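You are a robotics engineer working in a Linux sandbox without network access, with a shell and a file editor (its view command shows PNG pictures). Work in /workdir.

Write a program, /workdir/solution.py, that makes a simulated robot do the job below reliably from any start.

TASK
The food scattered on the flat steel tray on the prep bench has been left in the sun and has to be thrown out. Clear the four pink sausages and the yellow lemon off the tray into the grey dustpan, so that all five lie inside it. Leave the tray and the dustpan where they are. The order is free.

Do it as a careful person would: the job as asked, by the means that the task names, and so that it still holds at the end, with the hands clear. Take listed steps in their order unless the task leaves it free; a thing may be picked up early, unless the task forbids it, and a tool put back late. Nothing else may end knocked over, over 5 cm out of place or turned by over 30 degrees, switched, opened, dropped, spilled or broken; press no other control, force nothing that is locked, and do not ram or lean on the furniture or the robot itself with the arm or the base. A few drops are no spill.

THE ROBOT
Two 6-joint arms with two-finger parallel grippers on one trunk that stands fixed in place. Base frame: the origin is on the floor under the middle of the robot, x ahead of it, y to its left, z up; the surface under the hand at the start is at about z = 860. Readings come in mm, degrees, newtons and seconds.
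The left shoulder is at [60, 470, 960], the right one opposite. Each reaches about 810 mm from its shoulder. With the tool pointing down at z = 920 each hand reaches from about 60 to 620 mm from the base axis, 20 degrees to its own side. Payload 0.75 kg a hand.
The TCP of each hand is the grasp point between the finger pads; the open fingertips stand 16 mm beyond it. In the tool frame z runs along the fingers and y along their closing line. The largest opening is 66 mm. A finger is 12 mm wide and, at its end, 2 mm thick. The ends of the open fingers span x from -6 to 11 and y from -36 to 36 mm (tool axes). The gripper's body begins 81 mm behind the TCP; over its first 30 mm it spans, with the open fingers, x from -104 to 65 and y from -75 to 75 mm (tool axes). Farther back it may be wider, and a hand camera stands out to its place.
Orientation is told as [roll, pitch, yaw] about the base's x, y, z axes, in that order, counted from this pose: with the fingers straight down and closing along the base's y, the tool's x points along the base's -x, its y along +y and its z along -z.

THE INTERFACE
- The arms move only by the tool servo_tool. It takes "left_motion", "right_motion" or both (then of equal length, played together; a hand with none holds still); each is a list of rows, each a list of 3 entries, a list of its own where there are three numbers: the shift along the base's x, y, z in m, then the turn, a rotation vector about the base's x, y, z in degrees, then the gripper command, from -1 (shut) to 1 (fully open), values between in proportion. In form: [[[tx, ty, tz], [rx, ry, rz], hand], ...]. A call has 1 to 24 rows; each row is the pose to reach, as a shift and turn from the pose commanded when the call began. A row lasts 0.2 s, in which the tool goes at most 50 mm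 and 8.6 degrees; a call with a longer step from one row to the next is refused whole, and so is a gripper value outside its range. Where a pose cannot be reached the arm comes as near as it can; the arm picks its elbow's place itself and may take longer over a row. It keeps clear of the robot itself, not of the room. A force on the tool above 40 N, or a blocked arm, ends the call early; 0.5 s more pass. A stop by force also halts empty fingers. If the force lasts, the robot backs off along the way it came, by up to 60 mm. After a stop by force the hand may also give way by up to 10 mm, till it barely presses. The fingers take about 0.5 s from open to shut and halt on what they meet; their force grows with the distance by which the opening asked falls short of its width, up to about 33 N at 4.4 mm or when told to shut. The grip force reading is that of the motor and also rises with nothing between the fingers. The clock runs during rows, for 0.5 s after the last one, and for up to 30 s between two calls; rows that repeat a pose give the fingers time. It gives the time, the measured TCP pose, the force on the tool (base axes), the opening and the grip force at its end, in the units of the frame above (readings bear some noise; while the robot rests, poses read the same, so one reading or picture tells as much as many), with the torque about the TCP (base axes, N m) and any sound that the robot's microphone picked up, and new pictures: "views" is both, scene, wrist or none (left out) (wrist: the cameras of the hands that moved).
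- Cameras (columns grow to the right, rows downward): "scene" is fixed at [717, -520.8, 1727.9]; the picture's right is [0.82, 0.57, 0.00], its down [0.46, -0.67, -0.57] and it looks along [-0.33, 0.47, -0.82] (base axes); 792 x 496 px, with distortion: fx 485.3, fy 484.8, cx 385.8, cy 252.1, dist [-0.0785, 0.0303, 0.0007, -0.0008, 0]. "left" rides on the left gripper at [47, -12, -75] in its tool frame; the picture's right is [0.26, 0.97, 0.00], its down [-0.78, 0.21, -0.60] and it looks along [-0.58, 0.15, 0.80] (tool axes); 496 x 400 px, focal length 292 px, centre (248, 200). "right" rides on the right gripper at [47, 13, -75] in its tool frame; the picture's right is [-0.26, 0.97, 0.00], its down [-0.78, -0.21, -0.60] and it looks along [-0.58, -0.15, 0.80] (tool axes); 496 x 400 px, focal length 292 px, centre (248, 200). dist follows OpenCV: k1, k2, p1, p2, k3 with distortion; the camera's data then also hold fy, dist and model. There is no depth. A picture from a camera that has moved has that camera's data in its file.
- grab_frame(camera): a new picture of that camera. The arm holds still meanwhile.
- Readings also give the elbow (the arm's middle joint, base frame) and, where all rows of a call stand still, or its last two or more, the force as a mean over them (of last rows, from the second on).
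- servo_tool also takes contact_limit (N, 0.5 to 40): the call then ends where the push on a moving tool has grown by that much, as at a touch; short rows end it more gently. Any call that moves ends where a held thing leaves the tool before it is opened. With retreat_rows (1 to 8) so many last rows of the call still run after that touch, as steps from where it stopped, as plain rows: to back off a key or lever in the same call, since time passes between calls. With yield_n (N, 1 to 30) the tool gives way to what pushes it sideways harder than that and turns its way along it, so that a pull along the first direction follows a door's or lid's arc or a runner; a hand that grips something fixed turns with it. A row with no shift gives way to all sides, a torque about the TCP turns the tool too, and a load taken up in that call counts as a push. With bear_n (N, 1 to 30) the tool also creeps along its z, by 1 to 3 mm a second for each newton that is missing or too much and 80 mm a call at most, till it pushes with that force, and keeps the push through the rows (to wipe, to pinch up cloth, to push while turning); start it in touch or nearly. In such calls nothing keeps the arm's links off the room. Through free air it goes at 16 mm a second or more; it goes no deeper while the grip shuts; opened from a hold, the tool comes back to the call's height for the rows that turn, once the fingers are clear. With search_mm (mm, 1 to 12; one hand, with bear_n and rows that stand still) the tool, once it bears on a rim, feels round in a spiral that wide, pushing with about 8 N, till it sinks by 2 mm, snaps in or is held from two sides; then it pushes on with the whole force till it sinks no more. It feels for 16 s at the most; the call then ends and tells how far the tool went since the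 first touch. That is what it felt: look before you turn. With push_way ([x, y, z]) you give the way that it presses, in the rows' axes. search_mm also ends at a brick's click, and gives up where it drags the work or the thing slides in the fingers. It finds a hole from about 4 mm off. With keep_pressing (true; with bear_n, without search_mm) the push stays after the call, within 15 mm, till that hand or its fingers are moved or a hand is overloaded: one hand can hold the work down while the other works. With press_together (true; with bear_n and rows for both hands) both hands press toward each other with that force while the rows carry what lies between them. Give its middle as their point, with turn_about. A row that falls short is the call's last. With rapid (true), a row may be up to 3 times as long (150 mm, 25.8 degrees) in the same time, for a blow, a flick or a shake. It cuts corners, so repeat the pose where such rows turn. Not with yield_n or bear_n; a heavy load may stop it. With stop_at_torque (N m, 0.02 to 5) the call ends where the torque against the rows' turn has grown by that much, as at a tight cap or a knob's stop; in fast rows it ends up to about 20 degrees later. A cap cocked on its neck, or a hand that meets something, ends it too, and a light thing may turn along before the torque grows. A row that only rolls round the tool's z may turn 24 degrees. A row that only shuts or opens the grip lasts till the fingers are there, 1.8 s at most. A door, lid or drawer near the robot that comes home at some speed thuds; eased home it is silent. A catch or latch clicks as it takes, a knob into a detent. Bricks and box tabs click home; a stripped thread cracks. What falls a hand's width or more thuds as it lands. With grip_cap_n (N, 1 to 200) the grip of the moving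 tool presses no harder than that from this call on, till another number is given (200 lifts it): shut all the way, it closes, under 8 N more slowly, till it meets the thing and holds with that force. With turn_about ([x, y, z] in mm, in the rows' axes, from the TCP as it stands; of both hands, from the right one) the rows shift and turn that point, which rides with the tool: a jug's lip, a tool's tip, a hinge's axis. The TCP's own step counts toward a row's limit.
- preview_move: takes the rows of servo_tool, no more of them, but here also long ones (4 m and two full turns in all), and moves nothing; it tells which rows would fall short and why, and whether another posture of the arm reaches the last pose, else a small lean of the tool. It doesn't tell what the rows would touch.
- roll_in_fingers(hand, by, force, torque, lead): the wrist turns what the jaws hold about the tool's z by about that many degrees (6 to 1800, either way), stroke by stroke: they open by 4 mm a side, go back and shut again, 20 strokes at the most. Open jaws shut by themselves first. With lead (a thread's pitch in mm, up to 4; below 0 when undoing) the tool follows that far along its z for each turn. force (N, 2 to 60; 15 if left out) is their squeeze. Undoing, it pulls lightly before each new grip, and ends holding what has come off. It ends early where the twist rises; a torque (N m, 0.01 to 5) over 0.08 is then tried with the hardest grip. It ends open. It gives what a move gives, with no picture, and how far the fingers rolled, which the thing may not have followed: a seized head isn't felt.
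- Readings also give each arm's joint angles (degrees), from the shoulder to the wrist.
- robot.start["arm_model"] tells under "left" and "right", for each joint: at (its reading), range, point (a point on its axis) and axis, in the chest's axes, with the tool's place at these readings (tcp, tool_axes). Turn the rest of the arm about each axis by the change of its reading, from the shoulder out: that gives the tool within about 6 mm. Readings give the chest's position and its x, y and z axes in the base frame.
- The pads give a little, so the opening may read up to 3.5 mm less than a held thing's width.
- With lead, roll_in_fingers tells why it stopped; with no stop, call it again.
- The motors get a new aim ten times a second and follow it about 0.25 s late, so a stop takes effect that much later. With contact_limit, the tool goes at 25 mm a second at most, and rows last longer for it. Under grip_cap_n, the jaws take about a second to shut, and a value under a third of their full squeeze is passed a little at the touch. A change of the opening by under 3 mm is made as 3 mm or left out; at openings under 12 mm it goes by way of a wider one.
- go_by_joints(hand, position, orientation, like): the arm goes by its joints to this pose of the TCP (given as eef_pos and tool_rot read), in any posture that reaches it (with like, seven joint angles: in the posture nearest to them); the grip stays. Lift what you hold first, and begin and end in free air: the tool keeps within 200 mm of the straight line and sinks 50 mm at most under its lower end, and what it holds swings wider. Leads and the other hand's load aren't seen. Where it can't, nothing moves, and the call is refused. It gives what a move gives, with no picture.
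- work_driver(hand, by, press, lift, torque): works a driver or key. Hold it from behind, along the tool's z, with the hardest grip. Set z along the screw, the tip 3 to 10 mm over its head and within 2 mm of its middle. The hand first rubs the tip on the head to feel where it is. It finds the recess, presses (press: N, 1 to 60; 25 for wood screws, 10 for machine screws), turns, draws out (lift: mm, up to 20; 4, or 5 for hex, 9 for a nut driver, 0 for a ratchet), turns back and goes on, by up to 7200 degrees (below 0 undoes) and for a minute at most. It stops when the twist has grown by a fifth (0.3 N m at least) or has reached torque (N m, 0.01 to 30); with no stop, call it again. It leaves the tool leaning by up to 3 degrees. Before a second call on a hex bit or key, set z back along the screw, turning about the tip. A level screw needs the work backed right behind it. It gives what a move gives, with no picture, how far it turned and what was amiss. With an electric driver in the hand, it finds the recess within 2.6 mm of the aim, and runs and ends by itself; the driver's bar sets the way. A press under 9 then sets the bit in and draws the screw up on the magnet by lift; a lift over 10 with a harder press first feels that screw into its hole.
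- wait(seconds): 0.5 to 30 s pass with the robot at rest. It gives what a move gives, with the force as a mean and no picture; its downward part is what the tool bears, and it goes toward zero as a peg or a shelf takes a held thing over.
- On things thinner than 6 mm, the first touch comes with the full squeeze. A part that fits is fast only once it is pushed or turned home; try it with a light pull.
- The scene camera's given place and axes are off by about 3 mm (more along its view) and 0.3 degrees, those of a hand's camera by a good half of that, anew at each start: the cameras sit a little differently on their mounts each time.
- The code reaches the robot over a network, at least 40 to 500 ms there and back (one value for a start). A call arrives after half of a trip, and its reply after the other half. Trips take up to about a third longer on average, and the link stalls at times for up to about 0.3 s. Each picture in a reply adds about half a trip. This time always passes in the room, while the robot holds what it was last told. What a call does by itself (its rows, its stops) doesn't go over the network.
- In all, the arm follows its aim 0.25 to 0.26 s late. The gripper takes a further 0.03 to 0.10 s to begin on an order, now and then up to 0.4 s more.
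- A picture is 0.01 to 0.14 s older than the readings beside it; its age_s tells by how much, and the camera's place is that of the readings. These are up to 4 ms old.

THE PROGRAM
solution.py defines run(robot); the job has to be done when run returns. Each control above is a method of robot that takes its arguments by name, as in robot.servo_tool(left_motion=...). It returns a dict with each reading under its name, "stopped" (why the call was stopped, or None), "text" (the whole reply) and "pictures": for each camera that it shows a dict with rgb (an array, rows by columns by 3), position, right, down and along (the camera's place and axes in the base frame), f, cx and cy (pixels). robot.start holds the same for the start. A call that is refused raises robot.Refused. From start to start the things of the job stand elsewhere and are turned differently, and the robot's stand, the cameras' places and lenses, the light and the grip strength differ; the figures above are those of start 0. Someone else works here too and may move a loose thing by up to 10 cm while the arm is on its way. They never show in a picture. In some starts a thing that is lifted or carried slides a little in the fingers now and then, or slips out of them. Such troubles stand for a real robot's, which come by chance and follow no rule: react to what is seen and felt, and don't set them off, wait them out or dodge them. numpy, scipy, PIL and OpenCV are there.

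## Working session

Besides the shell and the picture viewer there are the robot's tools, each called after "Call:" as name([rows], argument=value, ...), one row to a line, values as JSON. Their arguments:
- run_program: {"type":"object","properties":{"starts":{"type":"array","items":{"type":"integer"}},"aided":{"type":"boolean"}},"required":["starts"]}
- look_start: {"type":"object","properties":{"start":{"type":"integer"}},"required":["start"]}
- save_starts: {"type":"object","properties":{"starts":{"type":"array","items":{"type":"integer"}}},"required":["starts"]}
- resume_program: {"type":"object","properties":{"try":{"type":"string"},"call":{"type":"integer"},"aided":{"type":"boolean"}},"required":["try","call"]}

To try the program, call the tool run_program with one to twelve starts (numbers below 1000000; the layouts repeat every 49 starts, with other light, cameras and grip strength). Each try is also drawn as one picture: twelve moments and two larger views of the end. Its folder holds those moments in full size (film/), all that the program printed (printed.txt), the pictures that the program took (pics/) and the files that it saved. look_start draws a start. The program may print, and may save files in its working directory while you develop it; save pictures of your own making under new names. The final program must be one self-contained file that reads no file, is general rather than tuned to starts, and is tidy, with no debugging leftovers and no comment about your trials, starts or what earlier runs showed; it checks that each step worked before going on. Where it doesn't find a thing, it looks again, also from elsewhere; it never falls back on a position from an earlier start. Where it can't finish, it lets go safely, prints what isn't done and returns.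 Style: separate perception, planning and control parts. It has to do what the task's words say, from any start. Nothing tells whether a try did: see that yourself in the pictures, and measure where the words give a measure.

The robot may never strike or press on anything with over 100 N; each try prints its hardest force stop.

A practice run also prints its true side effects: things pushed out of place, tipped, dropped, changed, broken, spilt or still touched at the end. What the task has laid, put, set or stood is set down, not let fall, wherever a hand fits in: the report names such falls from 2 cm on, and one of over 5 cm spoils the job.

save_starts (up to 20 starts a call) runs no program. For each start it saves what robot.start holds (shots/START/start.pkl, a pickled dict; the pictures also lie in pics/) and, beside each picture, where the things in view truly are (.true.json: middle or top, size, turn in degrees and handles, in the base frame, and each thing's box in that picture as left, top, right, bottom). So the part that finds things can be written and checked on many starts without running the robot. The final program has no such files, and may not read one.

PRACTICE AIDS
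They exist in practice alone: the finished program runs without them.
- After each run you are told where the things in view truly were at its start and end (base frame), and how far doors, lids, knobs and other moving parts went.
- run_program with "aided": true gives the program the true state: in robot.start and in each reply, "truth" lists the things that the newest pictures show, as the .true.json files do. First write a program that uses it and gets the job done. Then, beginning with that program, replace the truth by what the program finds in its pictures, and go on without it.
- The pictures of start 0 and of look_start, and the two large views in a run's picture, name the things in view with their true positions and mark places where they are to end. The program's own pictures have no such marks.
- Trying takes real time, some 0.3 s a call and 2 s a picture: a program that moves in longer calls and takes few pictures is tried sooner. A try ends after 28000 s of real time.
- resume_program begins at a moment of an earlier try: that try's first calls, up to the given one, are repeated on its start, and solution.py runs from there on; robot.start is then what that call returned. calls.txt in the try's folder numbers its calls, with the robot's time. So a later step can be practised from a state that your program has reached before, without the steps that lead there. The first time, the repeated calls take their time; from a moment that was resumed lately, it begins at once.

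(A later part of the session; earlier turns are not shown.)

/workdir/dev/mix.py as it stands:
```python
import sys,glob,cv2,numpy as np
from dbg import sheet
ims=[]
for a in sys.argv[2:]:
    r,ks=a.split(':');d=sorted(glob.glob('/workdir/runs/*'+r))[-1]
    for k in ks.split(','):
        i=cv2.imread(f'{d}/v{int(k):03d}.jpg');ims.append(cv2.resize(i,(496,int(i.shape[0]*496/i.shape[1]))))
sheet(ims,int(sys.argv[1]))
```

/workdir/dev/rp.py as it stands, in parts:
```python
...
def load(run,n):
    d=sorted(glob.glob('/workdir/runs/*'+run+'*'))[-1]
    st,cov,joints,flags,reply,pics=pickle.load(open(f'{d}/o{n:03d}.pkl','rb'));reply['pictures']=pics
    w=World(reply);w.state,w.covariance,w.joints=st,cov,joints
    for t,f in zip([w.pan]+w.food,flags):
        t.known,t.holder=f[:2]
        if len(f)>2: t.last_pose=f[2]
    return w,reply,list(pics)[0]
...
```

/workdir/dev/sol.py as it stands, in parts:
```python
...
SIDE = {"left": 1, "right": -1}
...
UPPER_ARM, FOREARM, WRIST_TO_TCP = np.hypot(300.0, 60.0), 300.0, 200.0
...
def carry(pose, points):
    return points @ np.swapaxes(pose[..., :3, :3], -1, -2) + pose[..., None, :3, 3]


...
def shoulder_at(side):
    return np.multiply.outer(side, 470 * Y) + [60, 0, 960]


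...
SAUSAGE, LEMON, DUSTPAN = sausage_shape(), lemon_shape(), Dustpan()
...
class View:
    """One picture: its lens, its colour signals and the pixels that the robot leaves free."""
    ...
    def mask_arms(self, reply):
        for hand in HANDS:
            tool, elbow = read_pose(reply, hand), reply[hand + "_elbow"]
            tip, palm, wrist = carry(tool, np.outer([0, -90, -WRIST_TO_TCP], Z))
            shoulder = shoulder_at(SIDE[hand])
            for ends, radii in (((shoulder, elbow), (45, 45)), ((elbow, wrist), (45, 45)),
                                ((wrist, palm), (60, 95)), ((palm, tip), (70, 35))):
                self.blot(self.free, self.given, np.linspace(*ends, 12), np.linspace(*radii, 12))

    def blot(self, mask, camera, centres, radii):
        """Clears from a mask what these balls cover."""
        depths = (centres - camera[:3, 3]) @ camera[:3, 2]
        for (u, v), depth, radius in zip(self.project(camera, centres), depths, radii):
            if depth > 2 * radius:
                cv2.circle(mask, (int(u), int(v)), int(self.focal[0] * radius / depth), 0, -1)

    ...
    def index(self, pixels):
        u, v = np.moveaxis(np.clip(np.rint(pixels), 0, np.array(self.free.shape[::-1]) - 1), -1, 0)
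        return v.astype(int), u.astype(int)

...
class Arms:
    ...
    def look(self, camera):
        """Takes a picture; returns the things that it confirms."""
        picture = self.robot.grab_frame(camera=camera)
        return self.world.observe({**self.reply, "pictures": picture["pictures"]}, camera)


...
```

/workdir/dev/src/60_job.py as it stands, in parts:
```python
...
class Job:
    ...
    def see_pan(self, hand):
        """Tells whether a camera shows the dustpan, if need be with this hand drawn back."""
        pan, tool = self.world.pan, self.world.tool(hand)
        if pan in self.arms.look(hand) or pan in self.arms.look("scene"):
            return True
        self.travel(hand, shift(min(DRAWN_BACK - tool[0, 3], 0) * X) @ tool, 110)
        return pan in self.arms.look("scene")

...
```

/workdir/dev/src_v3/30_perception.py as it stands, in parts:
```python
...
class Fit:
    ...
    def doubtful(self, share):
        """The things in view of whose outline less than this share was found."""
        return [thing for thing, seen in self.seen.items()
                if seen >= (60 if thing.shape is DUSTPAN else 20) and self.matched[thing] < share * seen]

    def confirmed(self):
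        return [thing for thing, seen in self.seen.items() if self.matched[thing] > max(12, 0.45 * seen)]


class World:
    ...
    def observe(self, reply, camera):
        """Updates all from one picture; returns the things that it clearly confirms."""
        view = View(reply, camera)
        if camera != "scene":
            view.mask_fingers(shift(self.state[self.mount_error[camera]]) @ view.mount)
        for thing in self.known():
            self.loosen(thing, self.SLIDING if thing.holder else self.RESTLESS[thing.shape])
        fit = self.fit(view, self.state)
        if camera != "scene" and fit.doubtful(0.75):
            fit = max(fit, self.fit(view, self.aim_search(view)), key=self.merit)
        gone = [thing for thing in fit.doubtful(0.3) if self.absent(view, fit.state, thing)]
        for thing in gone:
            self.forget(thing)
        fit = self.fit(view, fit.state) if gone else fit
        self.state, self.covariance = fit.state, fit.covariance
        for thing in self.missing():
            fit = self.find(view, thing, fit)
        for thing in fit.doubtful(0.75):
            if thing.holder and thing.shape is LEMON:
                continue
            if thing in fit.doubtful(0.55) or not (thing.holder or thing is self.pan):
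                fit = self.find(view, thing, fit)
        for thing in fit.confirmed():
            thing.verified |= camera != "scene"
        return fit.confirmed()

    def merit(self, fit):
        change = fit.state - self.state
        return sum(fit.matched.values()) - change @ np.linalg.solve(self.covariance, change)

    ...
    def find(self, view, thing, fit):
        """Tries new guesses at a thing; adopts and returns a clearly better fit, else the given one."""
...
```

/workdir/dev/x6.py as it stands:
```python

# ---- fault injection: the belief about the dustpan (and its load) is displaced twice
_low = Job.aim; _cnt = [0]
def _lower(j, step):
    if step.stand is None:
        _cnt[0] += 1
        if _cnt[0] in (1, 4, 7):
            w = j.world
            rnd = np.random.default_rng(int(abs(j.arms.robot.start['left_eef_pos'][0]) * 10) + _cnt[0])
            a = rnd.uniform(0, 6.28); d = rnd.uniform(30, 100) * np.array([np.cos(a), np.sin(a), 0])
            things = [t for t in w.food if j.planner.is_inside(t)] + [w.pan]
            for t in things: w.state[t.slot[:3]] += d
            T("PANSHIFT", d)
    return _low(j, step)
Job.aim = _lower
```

View /workdir/dev/m0.png

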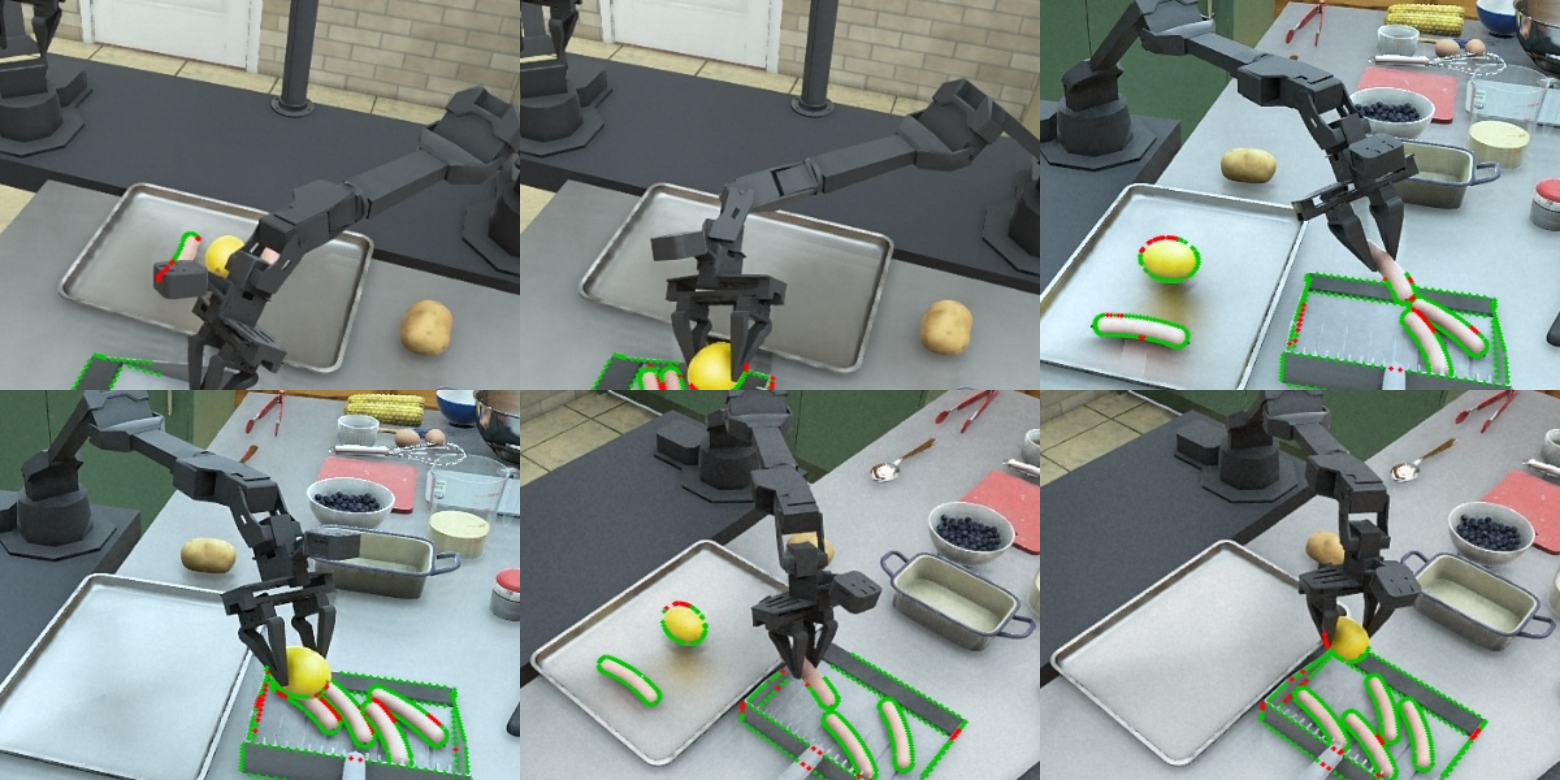

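```bash
cd /workdir/dev; python - <<'EOF'
p='src/30_perception.py'; s=open(p).read()
old=s[s.index('            tip, palm, wrist = carry'):s.index('    def blot(')]
new='''            tip, palm, wrist = carry(tool, np.outer([0, -90, -WRIST_TO_TCP], Z))
            across = carry(tool, np.array([[-95, 0, -120], [55, 0, -95]]))
            for ends, radii in (((shoulder_at(SIDE[hand]), elbow), (45, 45)), ((elbow, wrist), (45, 45)),
                                ((wrist, palm), (60, 95)), ((palm, tip), (70, 35)), (across, (40, 30))):
                self.blot(self.free, self.given, np.linspace(*ends, 12), np.linspace(*radii, 12))

'''
s=s.replace(old,new); open(p,'w').write(s)
EOF
./build.sh; python - <<'EOF'
from sol import *
import pickle
ims=[]
for r,ks in (('018_start56',(24,57)),('018_start60',(35,57)),('018_start71',(35,63))):
    for k in ks:
        st,cov,joints,flags,reply,pics=pickle.load(open(f'/workdir/runs/{r}/o{k:03d}.pkl','rb'));reply['pictures']=pics
        v=View(reply,'scene'); i=pics['scene']['rgb'][...,::-1].copy()
        c,_=cv2.findContours(1-v.free,cv2.RETR_LIST,cv2.CHAIN_APPROX_NONE); cv2.drawContours(i,c,-1,(0,0,255),1)
        ims.append(cv2.resize(i[100:400,250:650],None,fx=1.0,fy=1.0))
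cv2.imwrite('m0.png',np.vstack([np.hstack(ims[:3]),np.hstack(ims[3:])]))
EOF
./build.sh trace.py x6.py
```

```text
(no output)
```

View /workdir/dev/m0.png

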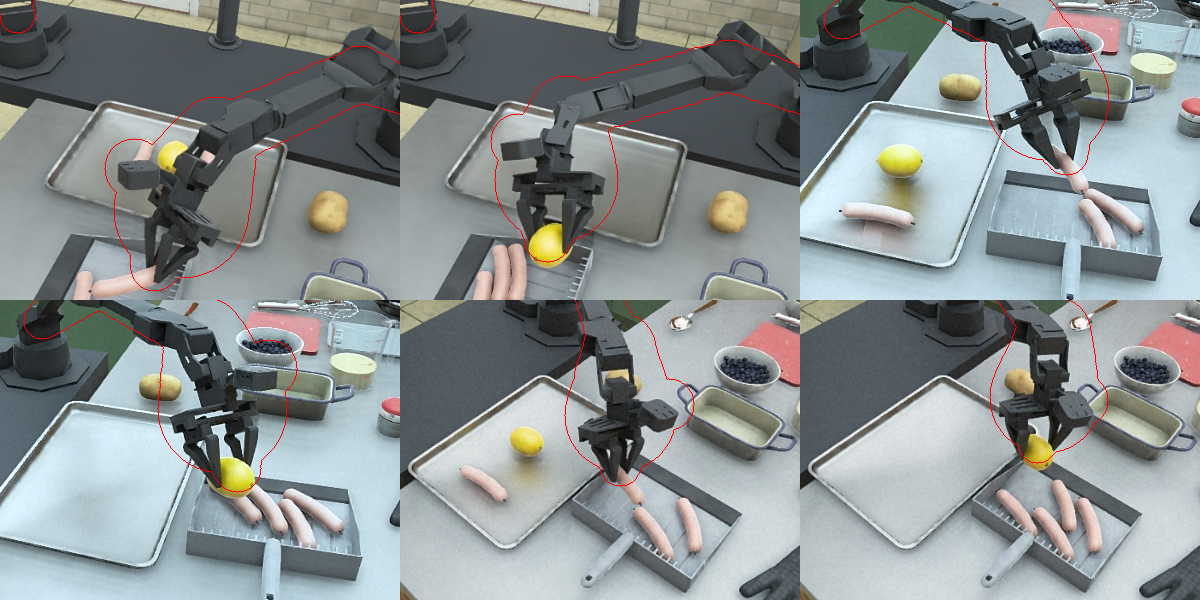

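Call:
run_program(starts=[51,57,71,75], aided=true)

```text
start 51: the program ran to its end; ended at 257 s after 182 calls; force stops 1, the hardest at 40 N; side effects: none; picture: runs/019_start51/film.png
truly, at the start (base frame, mm): lemon middle [340.0, -65.0, 892.0], turned 0.0 degrees; dustpan middle [676.0, -24.0, 892.0], turned -94.0 degrees; sausage middle [350.0, -190.0, 876.0], turned 2.0 degrees; sausage middle [360.0, -130.0, 876.0], turned -2.0 degrees; sausage middle [345.0, -5.0, 876.0], turned 2.0 degrees; sausage middle [350.0, 50.0, 876.0], turned 0.0 degrees; steel tray middle [350.0, -70.0, 870.0], turned -90.0 degrees; potato middle [370.0, 230.0, 886.0], turned 0.0 degrees
truly, at the end (base frame, mm): lemon middle [603.0, -62.0, 892.0], turned 30.0 degrees; dustpan middle [675.0, -24.0, 892.0], turned -94.0 degrees; sausage middle [677.0, -91.0, 876.0], turned 4.0 degrees; sausage middle [672.0, -128.0, 877.0], turned 179.0 degrees; sausage middle [704.0, -36.0, 876.0], turned 24.0 degrees; sausage middle [621.0, -13.0, 876.0], turned 12.0 degrees; potato middle [370.0, 230.0, 886.0], turned 0.0 degrees; steel tray middle [350.0, -70.0, 870.0], turned -90.0 degrees; serving spoon middle [330.0, 650.0, 871.0], turned -90.0 degrees; berry bowl middle [570.0, 435.0, 894.0], turned -90.0 degrees; middle bench drawer middle [434.0, 370.0, 742.0], slid to 0.0 (shut 0.0, open 360.0)
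truly, parts that move: middle bench drawer slides from 0 (shut) to 360 (open) mm: 0 at the start, 0 to 0 on the way, 0 at the end; dial turns from 0 (shut) to 355 (open) degrees: 0 at the start, 0 to 0 on the way, 0 at the end
The four sausages and the lemon lie in the dustpan.

start 57: the program ran to its end; ended at 321 s after 232 calls; force stops 0; side effects: none; picture: runs/019_start57/film.png
truly, at the start (base frame, mm): lemon middle [340.0, -65.0, 892.0], turned 0.0 degrees; dustpan middle [660.0, -93.0, 892.0], turned -86.0 degrees; sausage middle [350.0, -190.0, 876.0], turned 2.0 degrees; sausage middle [360.0, -130.0, 876.0], turned -2.0 degrees; sausage middle [345.0, -5.0, 876.0], turned 2.0 degrees; sausage middle [350.0, 50.0, 876.0], turned 0.0 degrees; steel tray middle [350.0, -70.0, 870.0], turned -90.0 degrees; potato middle [370.0, 230.0, 886.0], turned 0.0 degrees
truly, at the end (base frame, mm): lemon middle [642.0, -184.0, 892.0], turned 19.0 degrees; dustpan middle [660.0, -93.0, 892.0], turned -86.0 degrees; sausage middle [690.0, -109.0, 876.0], turned 31.0 degrees; sausage middle [610.0, -96.0, 876.0], turned -173.0 degrees; sausage middle [592.0, -170.0, 878.0], turned 56.0 degrees; sausage middle [731.0, -157.0, 876.0], turned 59.0 degrees; potato middle [370.0, 230.0, 886.0], turned 0.0 degrees; steel tray middle [350.0, -70.0, 870.0], turned -90.0 degrees; serving spoon middle [330.0, 650.0, 871.0], turned -90.0 degrees; berry bowl middle [570.0, 435.0, 894.0], turned -90.0 degrees; middle bench drawer middle [434.0, 370.0, 742.0], slid to 0.0 (shut 0.0, open 360.0)
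truly, parts that move: middle bench drawer slides from 0 (shut) to 360 (open) mm: 0 at the start, 0 to 0 on the way, 0 at the end; dial turns from 0 (shut) to 355 (open) degrees: 0 at the start, 0 to 0 on the way, 0 at the end
The four sausages and the lemon lie in the dustpan.

start 71: the program ran to its end; ended at 214 s after 167 calls; force stops 0; side effects: none; picture: runs/019_start71/film.png
truly, at the start (base frame, mm): lemon middle [340.0, 35.0, 892.0], turned 0.0 degrees; dustpan middle [635.0, 21.0, 892.0], turned 91.0 degrees; sausage middle [350.0, -90.0, 876.0], turned 2.0 degrees; sausage middle [360.0, -30.0, 876.0], turned -2.0 degrees; sausage middle [345.0, 95.0, 876.0], turned 2.0 degrees; sausage middle [350.0, 150.0, 876.0], turned 0.0 degrees; steel tray middle [350.0, 30.0, 870.0], turned -90.0 degrees; potato middle [370.0, 330.0, 886.0], turned 0.0 degrees; small enamel baking dish middle [625.0, 375.0, 890.0], turned 0.0 degrees
truly, at the end (base frame, mm): lemon middle [563.0, 40.0, 892.0], turned -7.0 degrees; dustpan middle [636.0, 22.0, 892.0], turned 91.0 degrees; sausage middle [576.0, 86.0, 876.0], turned -32.0 degrees; sausage middle [622.0, 109.0, 876.0], turned -25.0 degrees; sausage middle [660.0, 50.0, 876.0], turned -46.0 degrees; sausage middle [698.0, 98.0, 876.0], turned -49.0 degrees; potato middle [370.0, 330.0, 886.0], turned 0.0 degrees; steel tray middle [350.0, 30.0, 870.0], turned -90.0 degrees; berry bowl middle [570.0, 535.0, 894.0], turned -90.0 degrees; small enamel baking dish middle [625.0, 375.0, 890.0], turned 0.0 degrees
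truly, parts that move: dial turns from 0 (shut) to 355 (open) degrees: 0 at the start, 0 to 0 on the way, 0 at the end
The four sausages and the lemon lie in the dustpan.

start 75: the program ran to its end; ended at 257 s after 155 calls; force stops 0; side effects: none; picture: runs/019_start75/film.png
truly, at the start (base frame, mm): lemon middle [340.0, -65.0, 892.0], turned 0.0 degrees; dustpan middle [649.0, -148.0, 892.0], turned 87.0 degrees; sausage middle [350.0, -190.0, 876.0], turned 2.0 degrees; sausage middle [360.0, -130.0, 876.0], turned -2.0 degrees; sausage middle [345.0, -5.0, 876.0], turned 2.0 degrees; sausage middle [350.0, 50.0, 876.0], turned 0.0 degrees; steel tray middle [350.0, -70.0, 870.0], turned -90.0 degrees; potato middle [370.0, 230.0, 886.0], turned 0.0 degrees
truly, at the end (base frame, mm): lemon middle [598.0, -129.0, 892.0], turned 31.0 degrees; dustpan middle [649.0, -148.0, 892.0], turned 87.0 degrees; sausage middle [655.0, -80.0, 876.0], turned -2.0 degrees; sausage middle [683.0, -35.0, 877.0], turned -10.0 degrees; sausage middle [682.0, -134.0, 876.0], turned 32.0 degrees; sausage middle [574.0, -76.0, 876.0], turned 54.0 degrees; potato middle [370.0, 230.0, 886.0], turned 0.0 degrees; steel tray middle [350.0, -70.0, 870.0], turned -90.0 degrees; serving spoon middle [330.0, 650.0, 871.0], turned -90.0 degrees; berry bowl middle [570.0, 435.0, 894.0], turned -90.0 degrees; middle bench drawer middle [434.0, 370.0, 742.0], slid to 0.0 (shut 0.0, open 360.0)
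truly, parts that move: middle bench drawer slides from 0 (shut) to 360 (open) mm: 0 at the start, 0 to 0 on the way, 0 at the end; dial turns from 0 (shut) to 355 (open) degrees: 0 at the start, 0 to 0 on the way, 0 at the end
The four sausages and the lemon lie in the dustpan.
```

```bash
cd /workdir/runs; for s in 51 57 71 75; do echo "== $s"; awk '/PANSHIFT/{on=1} /^STEP/{on=0} on && /PANSHIFT|look|->|stopped/' 019_start$s/trace.txt | grep -v "grip" | sed 's/\[[^]]*\] *$//; s/cpu=[0-9.]*//; s/t=[0-9]*//' | cut -c1-150 | paste -sd' ' | sed 's/PANSHIFT/\nPANSHIFT/g; s/  */ /g'; done; grep -h stopped 019_*/trace.txt | cut -c1-260; cd ../dev; python mv.py 019
```

```text
== 51

PANSHIFT look 15 right ..+... look 16 right +.+... SEE_PAN -> True AIM -> True look 17 right +.+... look 18 right +.+... LOWER -> True look 19 right +.+... 
PANSHIFT look 39 right ..+++. look 40 right ..+++. look 41 scene +.++++ SEE_PAN -> True AIM -> False look 42 right +.+++. look 43 right +.+++. SEE_PAN -> True AIM -> True look 44 right +..+.. look 45 right +..+.. LOWER -> True look 46 right +.+++. 
PANSHIFT look 62 right .+.... look 63 right .+X.X. look 64 scene ++++X+ SEE_PAN -> True AIM -> False look 65 right +++.X. look 66 right ++..++ SEE_PAN -> True AIM -> True look 67 right ++..++ look 68 right +++..+ LOWER -> True look 69 right ++++++ look 70 right ++++++ INSPECT -> True
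== 57

PANSHIFT look 11 right ..+..+ look 12 right ..+... look 13 scene +++++. SEE_PAN -> True AIM -> False look 14 right +.+... look 15 right +.+... SEE_PAN -> True AIM -> True look 16 right +.+... look 17 right +.+... LOWER -> True look 18 right +.+... 
PANSHIFT look 30 right .+.+++ look 31 right .....+ look 32 scene ++++++ SEE_PAN -> True AIM -> False look 33 right +....+ look 34 right +.+..+ SEE_PAN -> True AIM -> True look 35 right +.+..+ look 36 right +.+..+ LOWER -> True look 37 right +.+..+ 
PANSHIFT look 49 right .+.++. look 50 right ...+.. look 51 scene ++++++ SEE_PAN -> True AIM -> False look 52 right +.++.+ look 53 right +.++.. SEE_PAN -> True AIM -> True look 54 right +..+.. look 55 right +.++.+ LOWER -> True look 56 right +.++.+ 
== 71

PANSHIFT look 11 left ..+..+ look 12 left ..+... look 13 scene ++++++ SEE_PAN -> True AIM -> False look 14 left +.+... look 15 left +.+... SEE_PAN -> True AIM -> True look 16 left +.+... look 17 left +.+... LOWER -> True look 18 left +.+... 
PANSHIFT look 34 left .+.++. look 35 left ...+.+ look 36 scene ++++++ SEE_PAN -> True AIM -> False look 37 left +.++.+ look 38 left +..+.+ SEE_PAN -> True AIM -> True look 39 left +..+.+ look 40 left +.++.+ LOWER -> True look 41 left +.++.+ 
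PANSHIFT look 57 left .+.... look 58 left .+..+. look 59 scene +++.+X SEE_PAN -> True AIM -> False look 60 left .+..+X look 61 left ++...+ SEE_PAN -> True AIM -> True look 62 left ++...+ look 63 left +++... LOWER -> True look 64 left +++.++ look 65 left ++++++ INSPECT -> True
== 75

PANSHIFT look 11 right ...+.+ look 12 right +....+ SEE_PAN -> True AIM -> True look 13 right .....+ look 14 right .....+ LOWER -> True look 15 right +....+ 
PANSHIFT look 41 right .+..+. look 42 right X.X.+. look 43 scene X.++++ look 44 scene +.++++ SEE_PAN -> True AIM -> False look 45 right ++++++ look 46 right +.+.++ SEE_PAN -> True AIM -> True look 47 right +.+.++ look 48 right ....+. LOWER -> True look 49 right +.++++ 
  move r to [567.2 -36.9 890.2] err [ 6.9 -2.  12.8  1.3 -1.5 -0.8] F [14.6 11.6  4.3] w 22.8 d 578 stopped in row 3 (right hand): the force on the tool passed its limit at 40 N (the readings are from after the stop); the commanded pose is now the measured one
  move r to [ 363.6 -131.3  961.6] err [-0.5  0.5 -0.3 -0.1  0.1 -0.2] F [2.7 3.2 3.2] w 0.0 d 544 stopped in row 6 (right hand): the held thing left the tool; the commanded pose is now the measured one
  move r to [343.4  -3.7 964.3] err [ 3.   4.5 -9.   0.5 -0.3 -0.2] F [ 7.9 14.9  6.8] w 6.7 d 579 stopped in row 6 (right hand): the held thing left the tool; the commanded pose is now the measured one
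  move r to [ 703.4 -171.2  967.5] err [-277.6  171.8   -1.6   13.3   10.9  -46. ] F [-3.3 -8.2 -2.9] w 0.0 d 534 stopped in row 5 (right hand): the held thing left the tool; the commanded pose is now the measured one
019_start51 6-7:s(7,-4,0) 7-8:s(57,-23,0) 68-69:l*(5,4,-13)
019_start57 42-43:s(-3,-1,2) 60-61:s(0,3,3) 62-63:l(6,-11,0) 62-63:s*(45,-30,-75)
019_start71 32-33:s(0,3,0)
019_start75 19-20:s(0,3,1) 24-25:s*(3,8,-23)
```

```bash
cd /workdir/runs; grep -n -B32 -A16 "passed its limit" 019_start51/trace.txt | cut -c1-200; grep -A12 PANSHIFT 019_start75/trace.txt | head -14 | cut -c1-160
```

```text
179-  grip r 0 {'grip_cap_n': 12.0} -> 23.6 9.3 
180-  look 34 right t=109 cpu=0.2 ...+.+ [ 0.  -0.  -0.1  0.  -0.   0. ]
181-     inhand [  1.3  -3.  -14.4  -3.   25.9  -2.4]
182-     vs truth 1:-6,6,-0,-5 2:-5,2,0,0 3:-5,3,-2,1 4:-6,3,-1,-1 5:-7,3,-0,0
183-AIM
184-  move r to [336.8  56.6 961.6] err [ 0.1  1.7 -2.8 -0.3  0.2  0.1] F [-0.4 -1.9 -9.4] w 23.6 d 579 
185-  look 35 right t=111 cpu=0.2 .+.+.+ [ 0.   0.1 -0.1  0.1 -0.  -0. ]
186-     inhand [  1.1  -3.3 -14.3  -3.   25.4  -1.9]
187-     vs truth 1:-6,7,-0,-13 2:-5,2,0,0 3:-5,3,-3,1 4:-6,3,-1,-1 5:-7,3,-0,0
188-   search n=3 side=-1 cost=0.9 worst=0.6 [  3.9  26.    0.8  21.4 -60.3   2.  122.8   0.3   8.7  -1. ]
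189-  move r to [558.7 -46.3 962.8] err [-1.2 -1.3 -1.4  0.6  1.   0.4] F [-24.5 -19.5  -7.2] w 23.6 d 583 
190-SEE_PAN
191-  look 36 right t=115 cpu=0.2 +.+++. [ 0.3  0.2  0.   0.1 -0.1  0. ]
192-     inhand [  0.6  -3.4 -14.3  -3.5  26.7  -2.4]
193-     vs truth 1:-6,7,-0,-13 2:-6,2,1,0 3:-5,2,-1,1 4:-6,3,-0,-1 5:-7,3,-0,0
194-SEE_PAN -> True
195-   search n=3 side=-1 cost=0.9 worst=0.6 [  2.1  22.2   0.2  20.1 -61.5   2.  125.1   0.5   8.6  -1. ]
196-  move r to [558.1 -44.8 962.1] err [ 0.5  0.8 -0.4  0.2  0.   0.1] F [-24.2 -20.8  -6.7] w 23.6 d 584 
197-AIM -> True
198-LOWER
199-  move r to [566.8 -37.8 921.6] err [-1.6 -0.6  2.3 -0.2  0.   0.5] F [-22.3 -18.9  -0.9] w 23.6 d 583 
200-  look 37 right t=118 cpu=0.2 ..+++. [ 0.  0.  0. -0. -0.  0.]
201-     inhand [  0.6  -3.4 -15.   -3.8  28.3  -2.8]
202-     vs truth 1:-6,7,-0,-13 2:-6,2,1,0 3:-5,3,-1,1 4:-6,3,-0,-1 5:-7,3,-0,0
203-  move r to [566.8 -38.  900. ] err [ 3.6 -1.6  9.9  1.  -0.6 -0.2] F [ 0.2 -1.7  8.7] w 22.8 d 579 
204-  move r to [566.8 -38.  900. ] err [ 4.  -1.8  8.8  0.6 -0.9 -0.3] F [12.7  6.1 12.9] w 23.2 d 579 
205-  move r to [566.8 -38.  900. ] err [ 3.7 -2.1  6.2  0.6 -0.7 -0.6] F [16.3  7.6 14.9] w 23.2 d 578 
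206-  move r to [566.8 -38.  900. ] err [ 3.7 -1.9  6.   0.7 -0.6 -0.4] F [-13.6 -15.4   8. ] w 22.8 d 579 
207-  look 38 right t=124 cpu=1.0 +.++.. [ 0.  -0.1  0.5  0.  -0.1  0. ]
208-     inhand [ -1.9  -3.6 -15.   -7.   60.5  -5.8]
209-     vs truth 1:-6,7,-0,-13 2:-6,2,0,0 3:-7,1,-3,-1 4:-5,3,-0,-1 5:-7,3,-0,0
210-  move r to [567.2 -36.9 890.2] err [ 6.  -2.  13.8  0.8 -1.  -0.7] F [ 2.2 -4.6 17.5] w 22.8 d 580 
211:  move r to [567.2 -36.9 890.2] err [ 6.9 -2.  12.8  1.3 -1.5 -0.8] F [14.6 11.6  4.3] w 22.8 d 578 stopped in row 3 (right hand): the force on the tool passed its limit at 40 N (the readings are 
212-LOWER -> False
213-  grip r 0 {} -> 22.8 10.0 
214-PANSHIFT [63.3  5.4  0. ]
215-AIM
216-  move r to [560.  -50.1 987.2] err [ 4.7  4.7  7.2  0.4 -0.6  0.3] F [ -2.   -1.1 -10.3] w 22.8 d 590 
217-  look 39 right t=132 cpu=2.4 ..+++. [-0.   0.3 -0.6  0.1  0.1  0.1]
218-     inhand [ -0.5  -3.8 -13.2  -6.6  58.3  -4.3]
219-     vs truth 0:26,11,-0,-0 1:-5,7,-0,-13 2:-6,3,1,0 3:-7,1,-3,-2 4:-5,4,-1,-1 5:-7,3,-0,0
220-   search n=3 side=-1 cost=80.9 worst=4.6 [ 11.8  33.    0.   54.  -45.6  13.6 101.1   7.9  26.2  -1. ]
221-  move r to [633.9 -72.5 977.4] err [-0.9 -0.8  6.  -0.  -0.4 -0.6] F [6.4 4.  5.6] w 22.8 d 583 
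222-SEE_PAN
223-  look 40 right t=139 cpu=0.2 ..+++. [ 0.2  0.2 -0.3  0.  -0.  -0. ]
224-     inhand [ -0.3  -3.7 -12.7  -5.8  56.4  -3.9]
225-     vs truth 0:26,10,-0,-0 1:-5,7,-0,-13 2:-7,3,1,0 3:-7,2,-2,-0 4:-6,4,-1,-1 5:-7,3,-0,0
226-  look 41 scene t=139 cpu=2.3 +.++++ 
227-     inhand [ -0.3  -3.5 -12.8  -5.1  56.8  -3.2]
PANSHIFT [ 50.2 -41.1   0. ]
AIM
  move r to [ 332.7 -187.9  960.9] err [-1.6  3.8 -0.8  0.   0.3  0.6] F [  0.5   1.8 -10.9] w 23.8 d 345 
  look 11 right t=34 cpu=0.2 ...+.+ [-0.2 -0.7 -0.3 -0.1  0.   0. ]
     inhand [  5.5  -3.3 -17.9  -5.6  34.7  -4.8]
     vs truth 1:-5,-2,0,1 2:-6,-1,0,1 3:-6,-2,-0,1 4:-6,-1,0,1 5:-3,-2,-2,1
   search n=5 side=-1 cost=4.4 worst=0.9 [  6.2  32.3   0.7 105.4  44.5   2.  -88.1   0.6  10.6  -1. ]
  move r to [631.1 -87.7 961.8] err [ 1.4 -0.8  0.5  0.3 -0.4  0.6] F [-27.4 -18.5  -4.9] w 23.8 d 583 
SEE_PAN
  look 12 right t=39 cpu=0.1 +....+ [ 0.8 -0.9 -1.4 -0.1  0.1 -0.1]
     inhand [  5.4  -3.4 -17.3  -5.7  35.   -4.7]
     vs truth 1:-4,-2,0,1 2:-5,-1,0,1 3:-5,-1,-0,1 4:-6,-1,0,1 5:-3,1,-3,1
SEE_PAN -> True
--
```

```bash
cd /workdir/dev; python mix.py 3 019_start51:36,37,38,39,41,43
```

```text
(no output)
```

View /workdir/dev/m0.png

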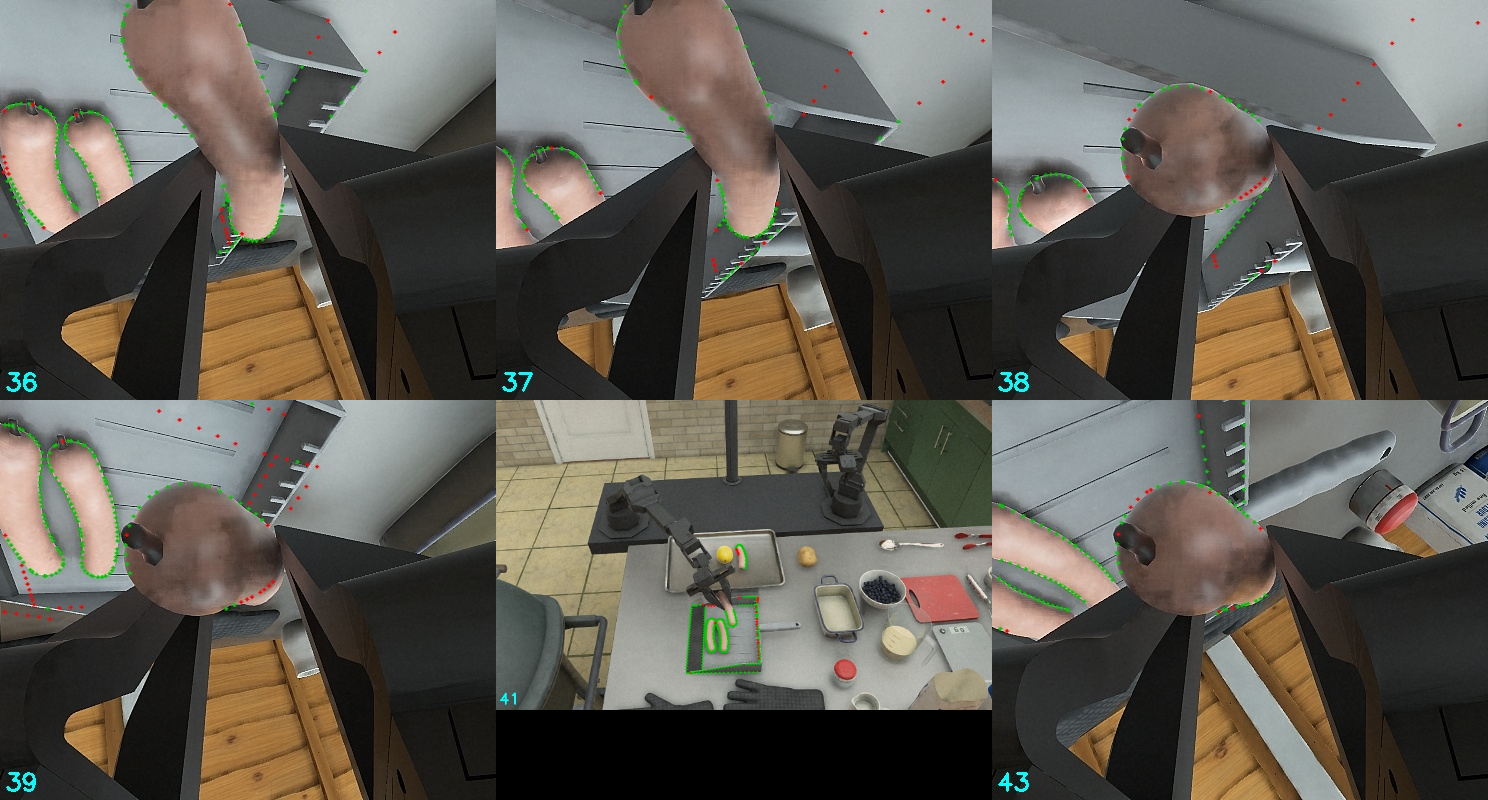

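```bash
cd /workdir/dev; python - <<'EOF'
p='src/60_job.py'; s=open(p).read()
s=s.replace('''        """Tells whether a camera shows the dustpan, if need be with this hand drawn back."""
        pan, tool = self.world.pan, self.world.tool(hand)
        if pan in self.arms.look(hand) or pan in self.arms.look("scene"):
''','''        """Tells whether new pictures show the dustpan, if need be with this hand drawn back."""
        pan, tool = self.world.pan, self.world.tool(hand)
        if pan in self.arms.look("scene") + self.arms.look(hand):
''')
open(p,'w').write(s)
p='src/30_perception.py'; s=open(p).read()
old=s[s.index('        for thing in fit.doubtful(0.75):\n            if thing.holder and'):s.index('        for thing in fit.confirmed():')]
new='''        for thing in fit.doubtful(0.75):
            if thing in fit.doubtful(self.usual_share(thing, camera)):
                fit = self.find(view, thing, fit)
'''
s=s.replace(old,new)
s=s.replace('''    def merit(self, fit):
''','''    def usual_share(self, thing, camera):
        """The share of a thing's outline that is found unless the thing lies elsewhere."""
        if thing.holder:
            return 0.55 if thing.shape is SAUSAGE and camera != "scene" else 0.0
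        return 0.55 if thing is self.pan and camera != "scene" else 0.75

    def merit(self, fit):
''')
open(p,'w').write(s)
EOF
./build.sh trace.py x6.py; python mv.py 012 014 015 016 017 018 | sed -E 's/ [0-9]+-[0-9]+:[a-z]\*\([^)]*\)//g; s/ [0-9]+-[0-9]+:[a-z]\(-?[0-9],-?[0-9],-?[0-9]\)//g; s/ [0-9]+-[0-9]+:l\(-?[0-9],-?1[0-9],-?[0-9]\)//g'
```

```text
012_start0
012_start14 15-16:s(-55,-23,0)
012_start7
012_start8
014_start1
014_start15
014_start19 16-17:s(-63,5,0)
014_start2 5-6:s(-64,-27,0)
014_start22
014_start3
015_start49 6-7:s(-60,-2,0)
015_start53 34-35:s(-68,-17,0)
015_start54
015_start55 15-16:s(-35,65,0)
015_start56
015_start58
015_start59
015_start60
015_start62
015_start65
015_start67 20-21:s(-13,11,2)
015_start69 12-13:s(-18,-6,0)
016_start61
016_start63 86-87:s(3,15,1) 91-92:s(14,0,-8)
016_start66 6-7:s(-51,29,0)
016_start70 51-52:s(69,9,0)
017_start51 5-6:s(-58,8,0)
017_start57
017_start71 6-7:s(70,-3,0) 25-26:s(-24,46,-3)
017_start75
018_start56
018_start60
018_start71 43-44:s(-15,4,-1)
```

Call:
run_program(starts=[51,64,68,73], aided=true)

```text
start 51: the program ran to its end; ended at 218 s after 171 calls; force stops 0; side effects: none; picture: runs/020_start51/film.png
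truly, at the start (base frame, mm): lemon middle [340.0, -65.0, 892.0], turned 0.0 degrees; dustpan middle [676.0, -24.0, 892.0], turned -94.0 degrees; sausage middle [350.0, -190.0, 876.0], turned 2.0 degrees; sausage middle [360.0, -130.0, 876.0], turned -2.0 degrees; sausage middle [345.0, -5.0, 876.0], turned 2.0 degrees; sausage middle [350.0, 50.0, 876.0], turned 0.0 degrees; steel tray middle [350.0, -70.0, 870.0], turned -90.0 degrees; potato middle [370.0, 230.0, 886.0], turned 0.0 degrees
truly, at the end (base frame, mm): lemon middle [598.0, -105.0, 893.0], turned 14.0 degrees; dustpan middle [676.0, -24.0, 892.0], turned -94.0 degrees; sausage middle [712.0, -90.0, 876.0], turned 7.0 degrees; sausage middle [706.0, -131.0, 877.0], turned -2.0 degrees; sausage middle [619.0, -19.0, 876.0], turned 16.0 degrees; sausage middle [621.0, -56.0, 876.0], turned 4.0 degrees; potato middle [370.0, 230.0, 886.0], turned 0.0 degrees; steel tray middle [350.0, -70.0, 870.0], turned -90.0 degrees; serving spoon middle [330.0, 650.0, 871.0], turned -90.0 degrees; berry bowl middle [570.0, 435.0, 894.0], turned -90.0 degrees; middle bench drawer middle [434.0, 370.0, 742.0], slid to 0.0 (shut 0.0, open 360.0)
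truly, parts that move: middle bench drawer slides from 0 (shut) to 360 (open) mm: 0 at the start, 0 to 0 on the way, 0 at the end; dial turns from 0 (shut) to 355 (open) degrees: 0 at the start, 0 to 0 on the way, 0 at the end
The four sausages and the lemon lie in the dustpan.

start 64: the program ran to its end; ended at 342 s after 194 calls; force stops 1, the hardest at 41 N; side effects: none; picture: runs/020_start64/film.png
truly, at the start (base frame, mm): lemon middle [390.0, -15.0, 892.0], turned 0.0 degrees; dustpan middle [709.0, -145.0, 892.0], turned 87.0 degrees; sausage middle [400.0, -140.0, 876.0], turned 2.0 degrees; sausage middle [410.0, -80.0, 876.0], turned -2.0 degrees; sausage middle [395.0, 45.0, 876.0], turned 2.0 degrees; sausage middle [400.0, 100.0, 876.0], turned 0.0 degrees; steel tray middle [400.0, -20.0, 870.0], turned -90.0 degrees; potato middle [420.0, 280.0, 886.0], turned 0.0 degrees
truly, at the end (base frame, mm): lemon middle [644.0, -81.0, 892.0], turned 26.0 degrees; dustpan middle [711.0, -146.0, 892.0], turned 87.0 degrees; sausage middle [667.0, -28.0, 877.0], turned 1.0 degrees; sausage middle [745.0, -120.0, 877.0], turned -47.0 degrees; sausage middle [683.0, -152.0, 876.0], turned 10.0 degrees; sausage middle [656.0, -125.0, 876.0], turned 7.0 degrees; potato middle [420.0, 280.0, 886.0], turned 0.0 degrees; steel tray middle [400.0, -19.0, 870.0], turned -90.0 degrees; serving spoon middle [380.0, 700.0, 871.0], turned -90.0 degrees
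truly, parts that move: dial turns from 0 (shut) to 355 (open) degrees: 0 at the start, 0 to 0 on the way, 0 at the end; middle bench drawer slides from 0 (shut) to 360 (open) mm: 0 at the start, 0 to 0 on the way, 0 at the end
The four sausages and the lemon lie in the dustpan.

start 68: the program ran to its end; ended at 313 s after 162 calls; force stops 0; side effects: none; picture: runs/020_start68/film.png
truly, at the start (base frame, mm): lemon middle [340.0, -65.0, 892.0], turned 0.0 degrees; dustpan middle [675.0, -107.0, 892.0], turned 85.0 degrees; sausage middle [350.0, -190.0, 876.0], turned 2.0 degrees; sausage middle [360.0, -130.0, 876.0], turned -2.0 degrees; sausage middle [345.0, -5.0, 876.0], turned 2.0 degrees; sausage middle [350.0, 50.0, 876.0], turned 0.0 degrees; steel tray middle [350.0, -70.0, 870.0], turned -90.0 degrees; potato middle [370.0, 230.0, 886.0], turned 0.0 degrees
truly, at the end (base frame, mm): lemon middle [612.0, -90.0, 892.0], turned 39.0 degrees; dustpan middle [675.0, -107.0, 892.0], turned 84.0 degrees; sausage middle [709.0, -36.0, 876.0], turned 28.0 degrees; sausage middle [691.0, -89.0, 876.0], turned 42.0 degrees; sausage middle [624.0, -31.0, 876.0], turned 12.0 degrees; sausage middle [634.0, 0.0, 877.0], turned 4.0 degrees; potato middle [370.0, 230.0, 886.0], turned 0.0 degrees; steel tray middle [350.0, -70.0, 870.0], turned -90.0 degrees; small enamel baking dish middle [625.0, 275.0, 890.0], turned 0.0 degrees
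truly, parts that move: middle bench drawer slides from 0 (shut) to 360 (open) mm: 0 at the start, 0 to 0 on the way, 0 at the end; dial turns from 0 (shut) to 355 (open) degrees: 0 at the start, 0 to 0 on the way, 0 at the end
The four sausages and the lemon lie in the dustpan.

start 73: the program ran to its end; ended at 360 s after 200 calls; force stops 0; side effects: none; picture: runs/020_start73/film.png
truly, at the start (base frame, mm): lemon middle [340.0, 35.0, 892.0], turned 0.0 degrees; dustpan middle [646.0, 61.0, 892.0], turned -88.0 degrees; sausage middle [350.0, -90.0, 876.0], turned 2.0 degrees; sausage middle [360.0, -30.0, 876.0], turned -2.0 degrees; sausage middle [345.0, 95.0, 876.0], turned 2.0 degrees; sausage middle [350.0, 150.0, 876.0], turned 0.0 degrees; potato middle [370.0, 330.0, 886.0], turned 0.0 degrees; steel tray middle [350.0, 30.0, 870.0], turned -90.0 degrees; small enamel baking dish middle [625.0, 375.0, 890.0], turned 0.0 degrees
truly, at the end (base frame, mm): lemon middle [583.0, -39.0, 892.0], turned 10.0 degrees; dustpan middle [647.0, 60.0, 892.0], turned -87.0 degrees; sausage middle [696.0, -37.0, 877.0], turned 6.0 degrees; sausage middle [634.0, 33.0, 876.0], turned 29.0 degrees; sausage middle [677.0, 14.0, 876.0], turned 16.0 degrees; sausage middle [590.0, 56.0, 876.0], turned -162.0 degrees; potato middle [370.0, 330.0, 886.0], turned 0.0 degrees; steel tray middle [350.0, 30.0, 870.0], turned -90.0 degrees; small enamel baking dish middle [625.0, 375.0, 890.0], turned 0.0 degrees
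truly, parts that move: dial turns from 0 (shut) to 355 (open) degrees: 0 at the start, 0 to 0 on the way, 0 at the end
The four sausages and the lemon lie in the dustpan.
```

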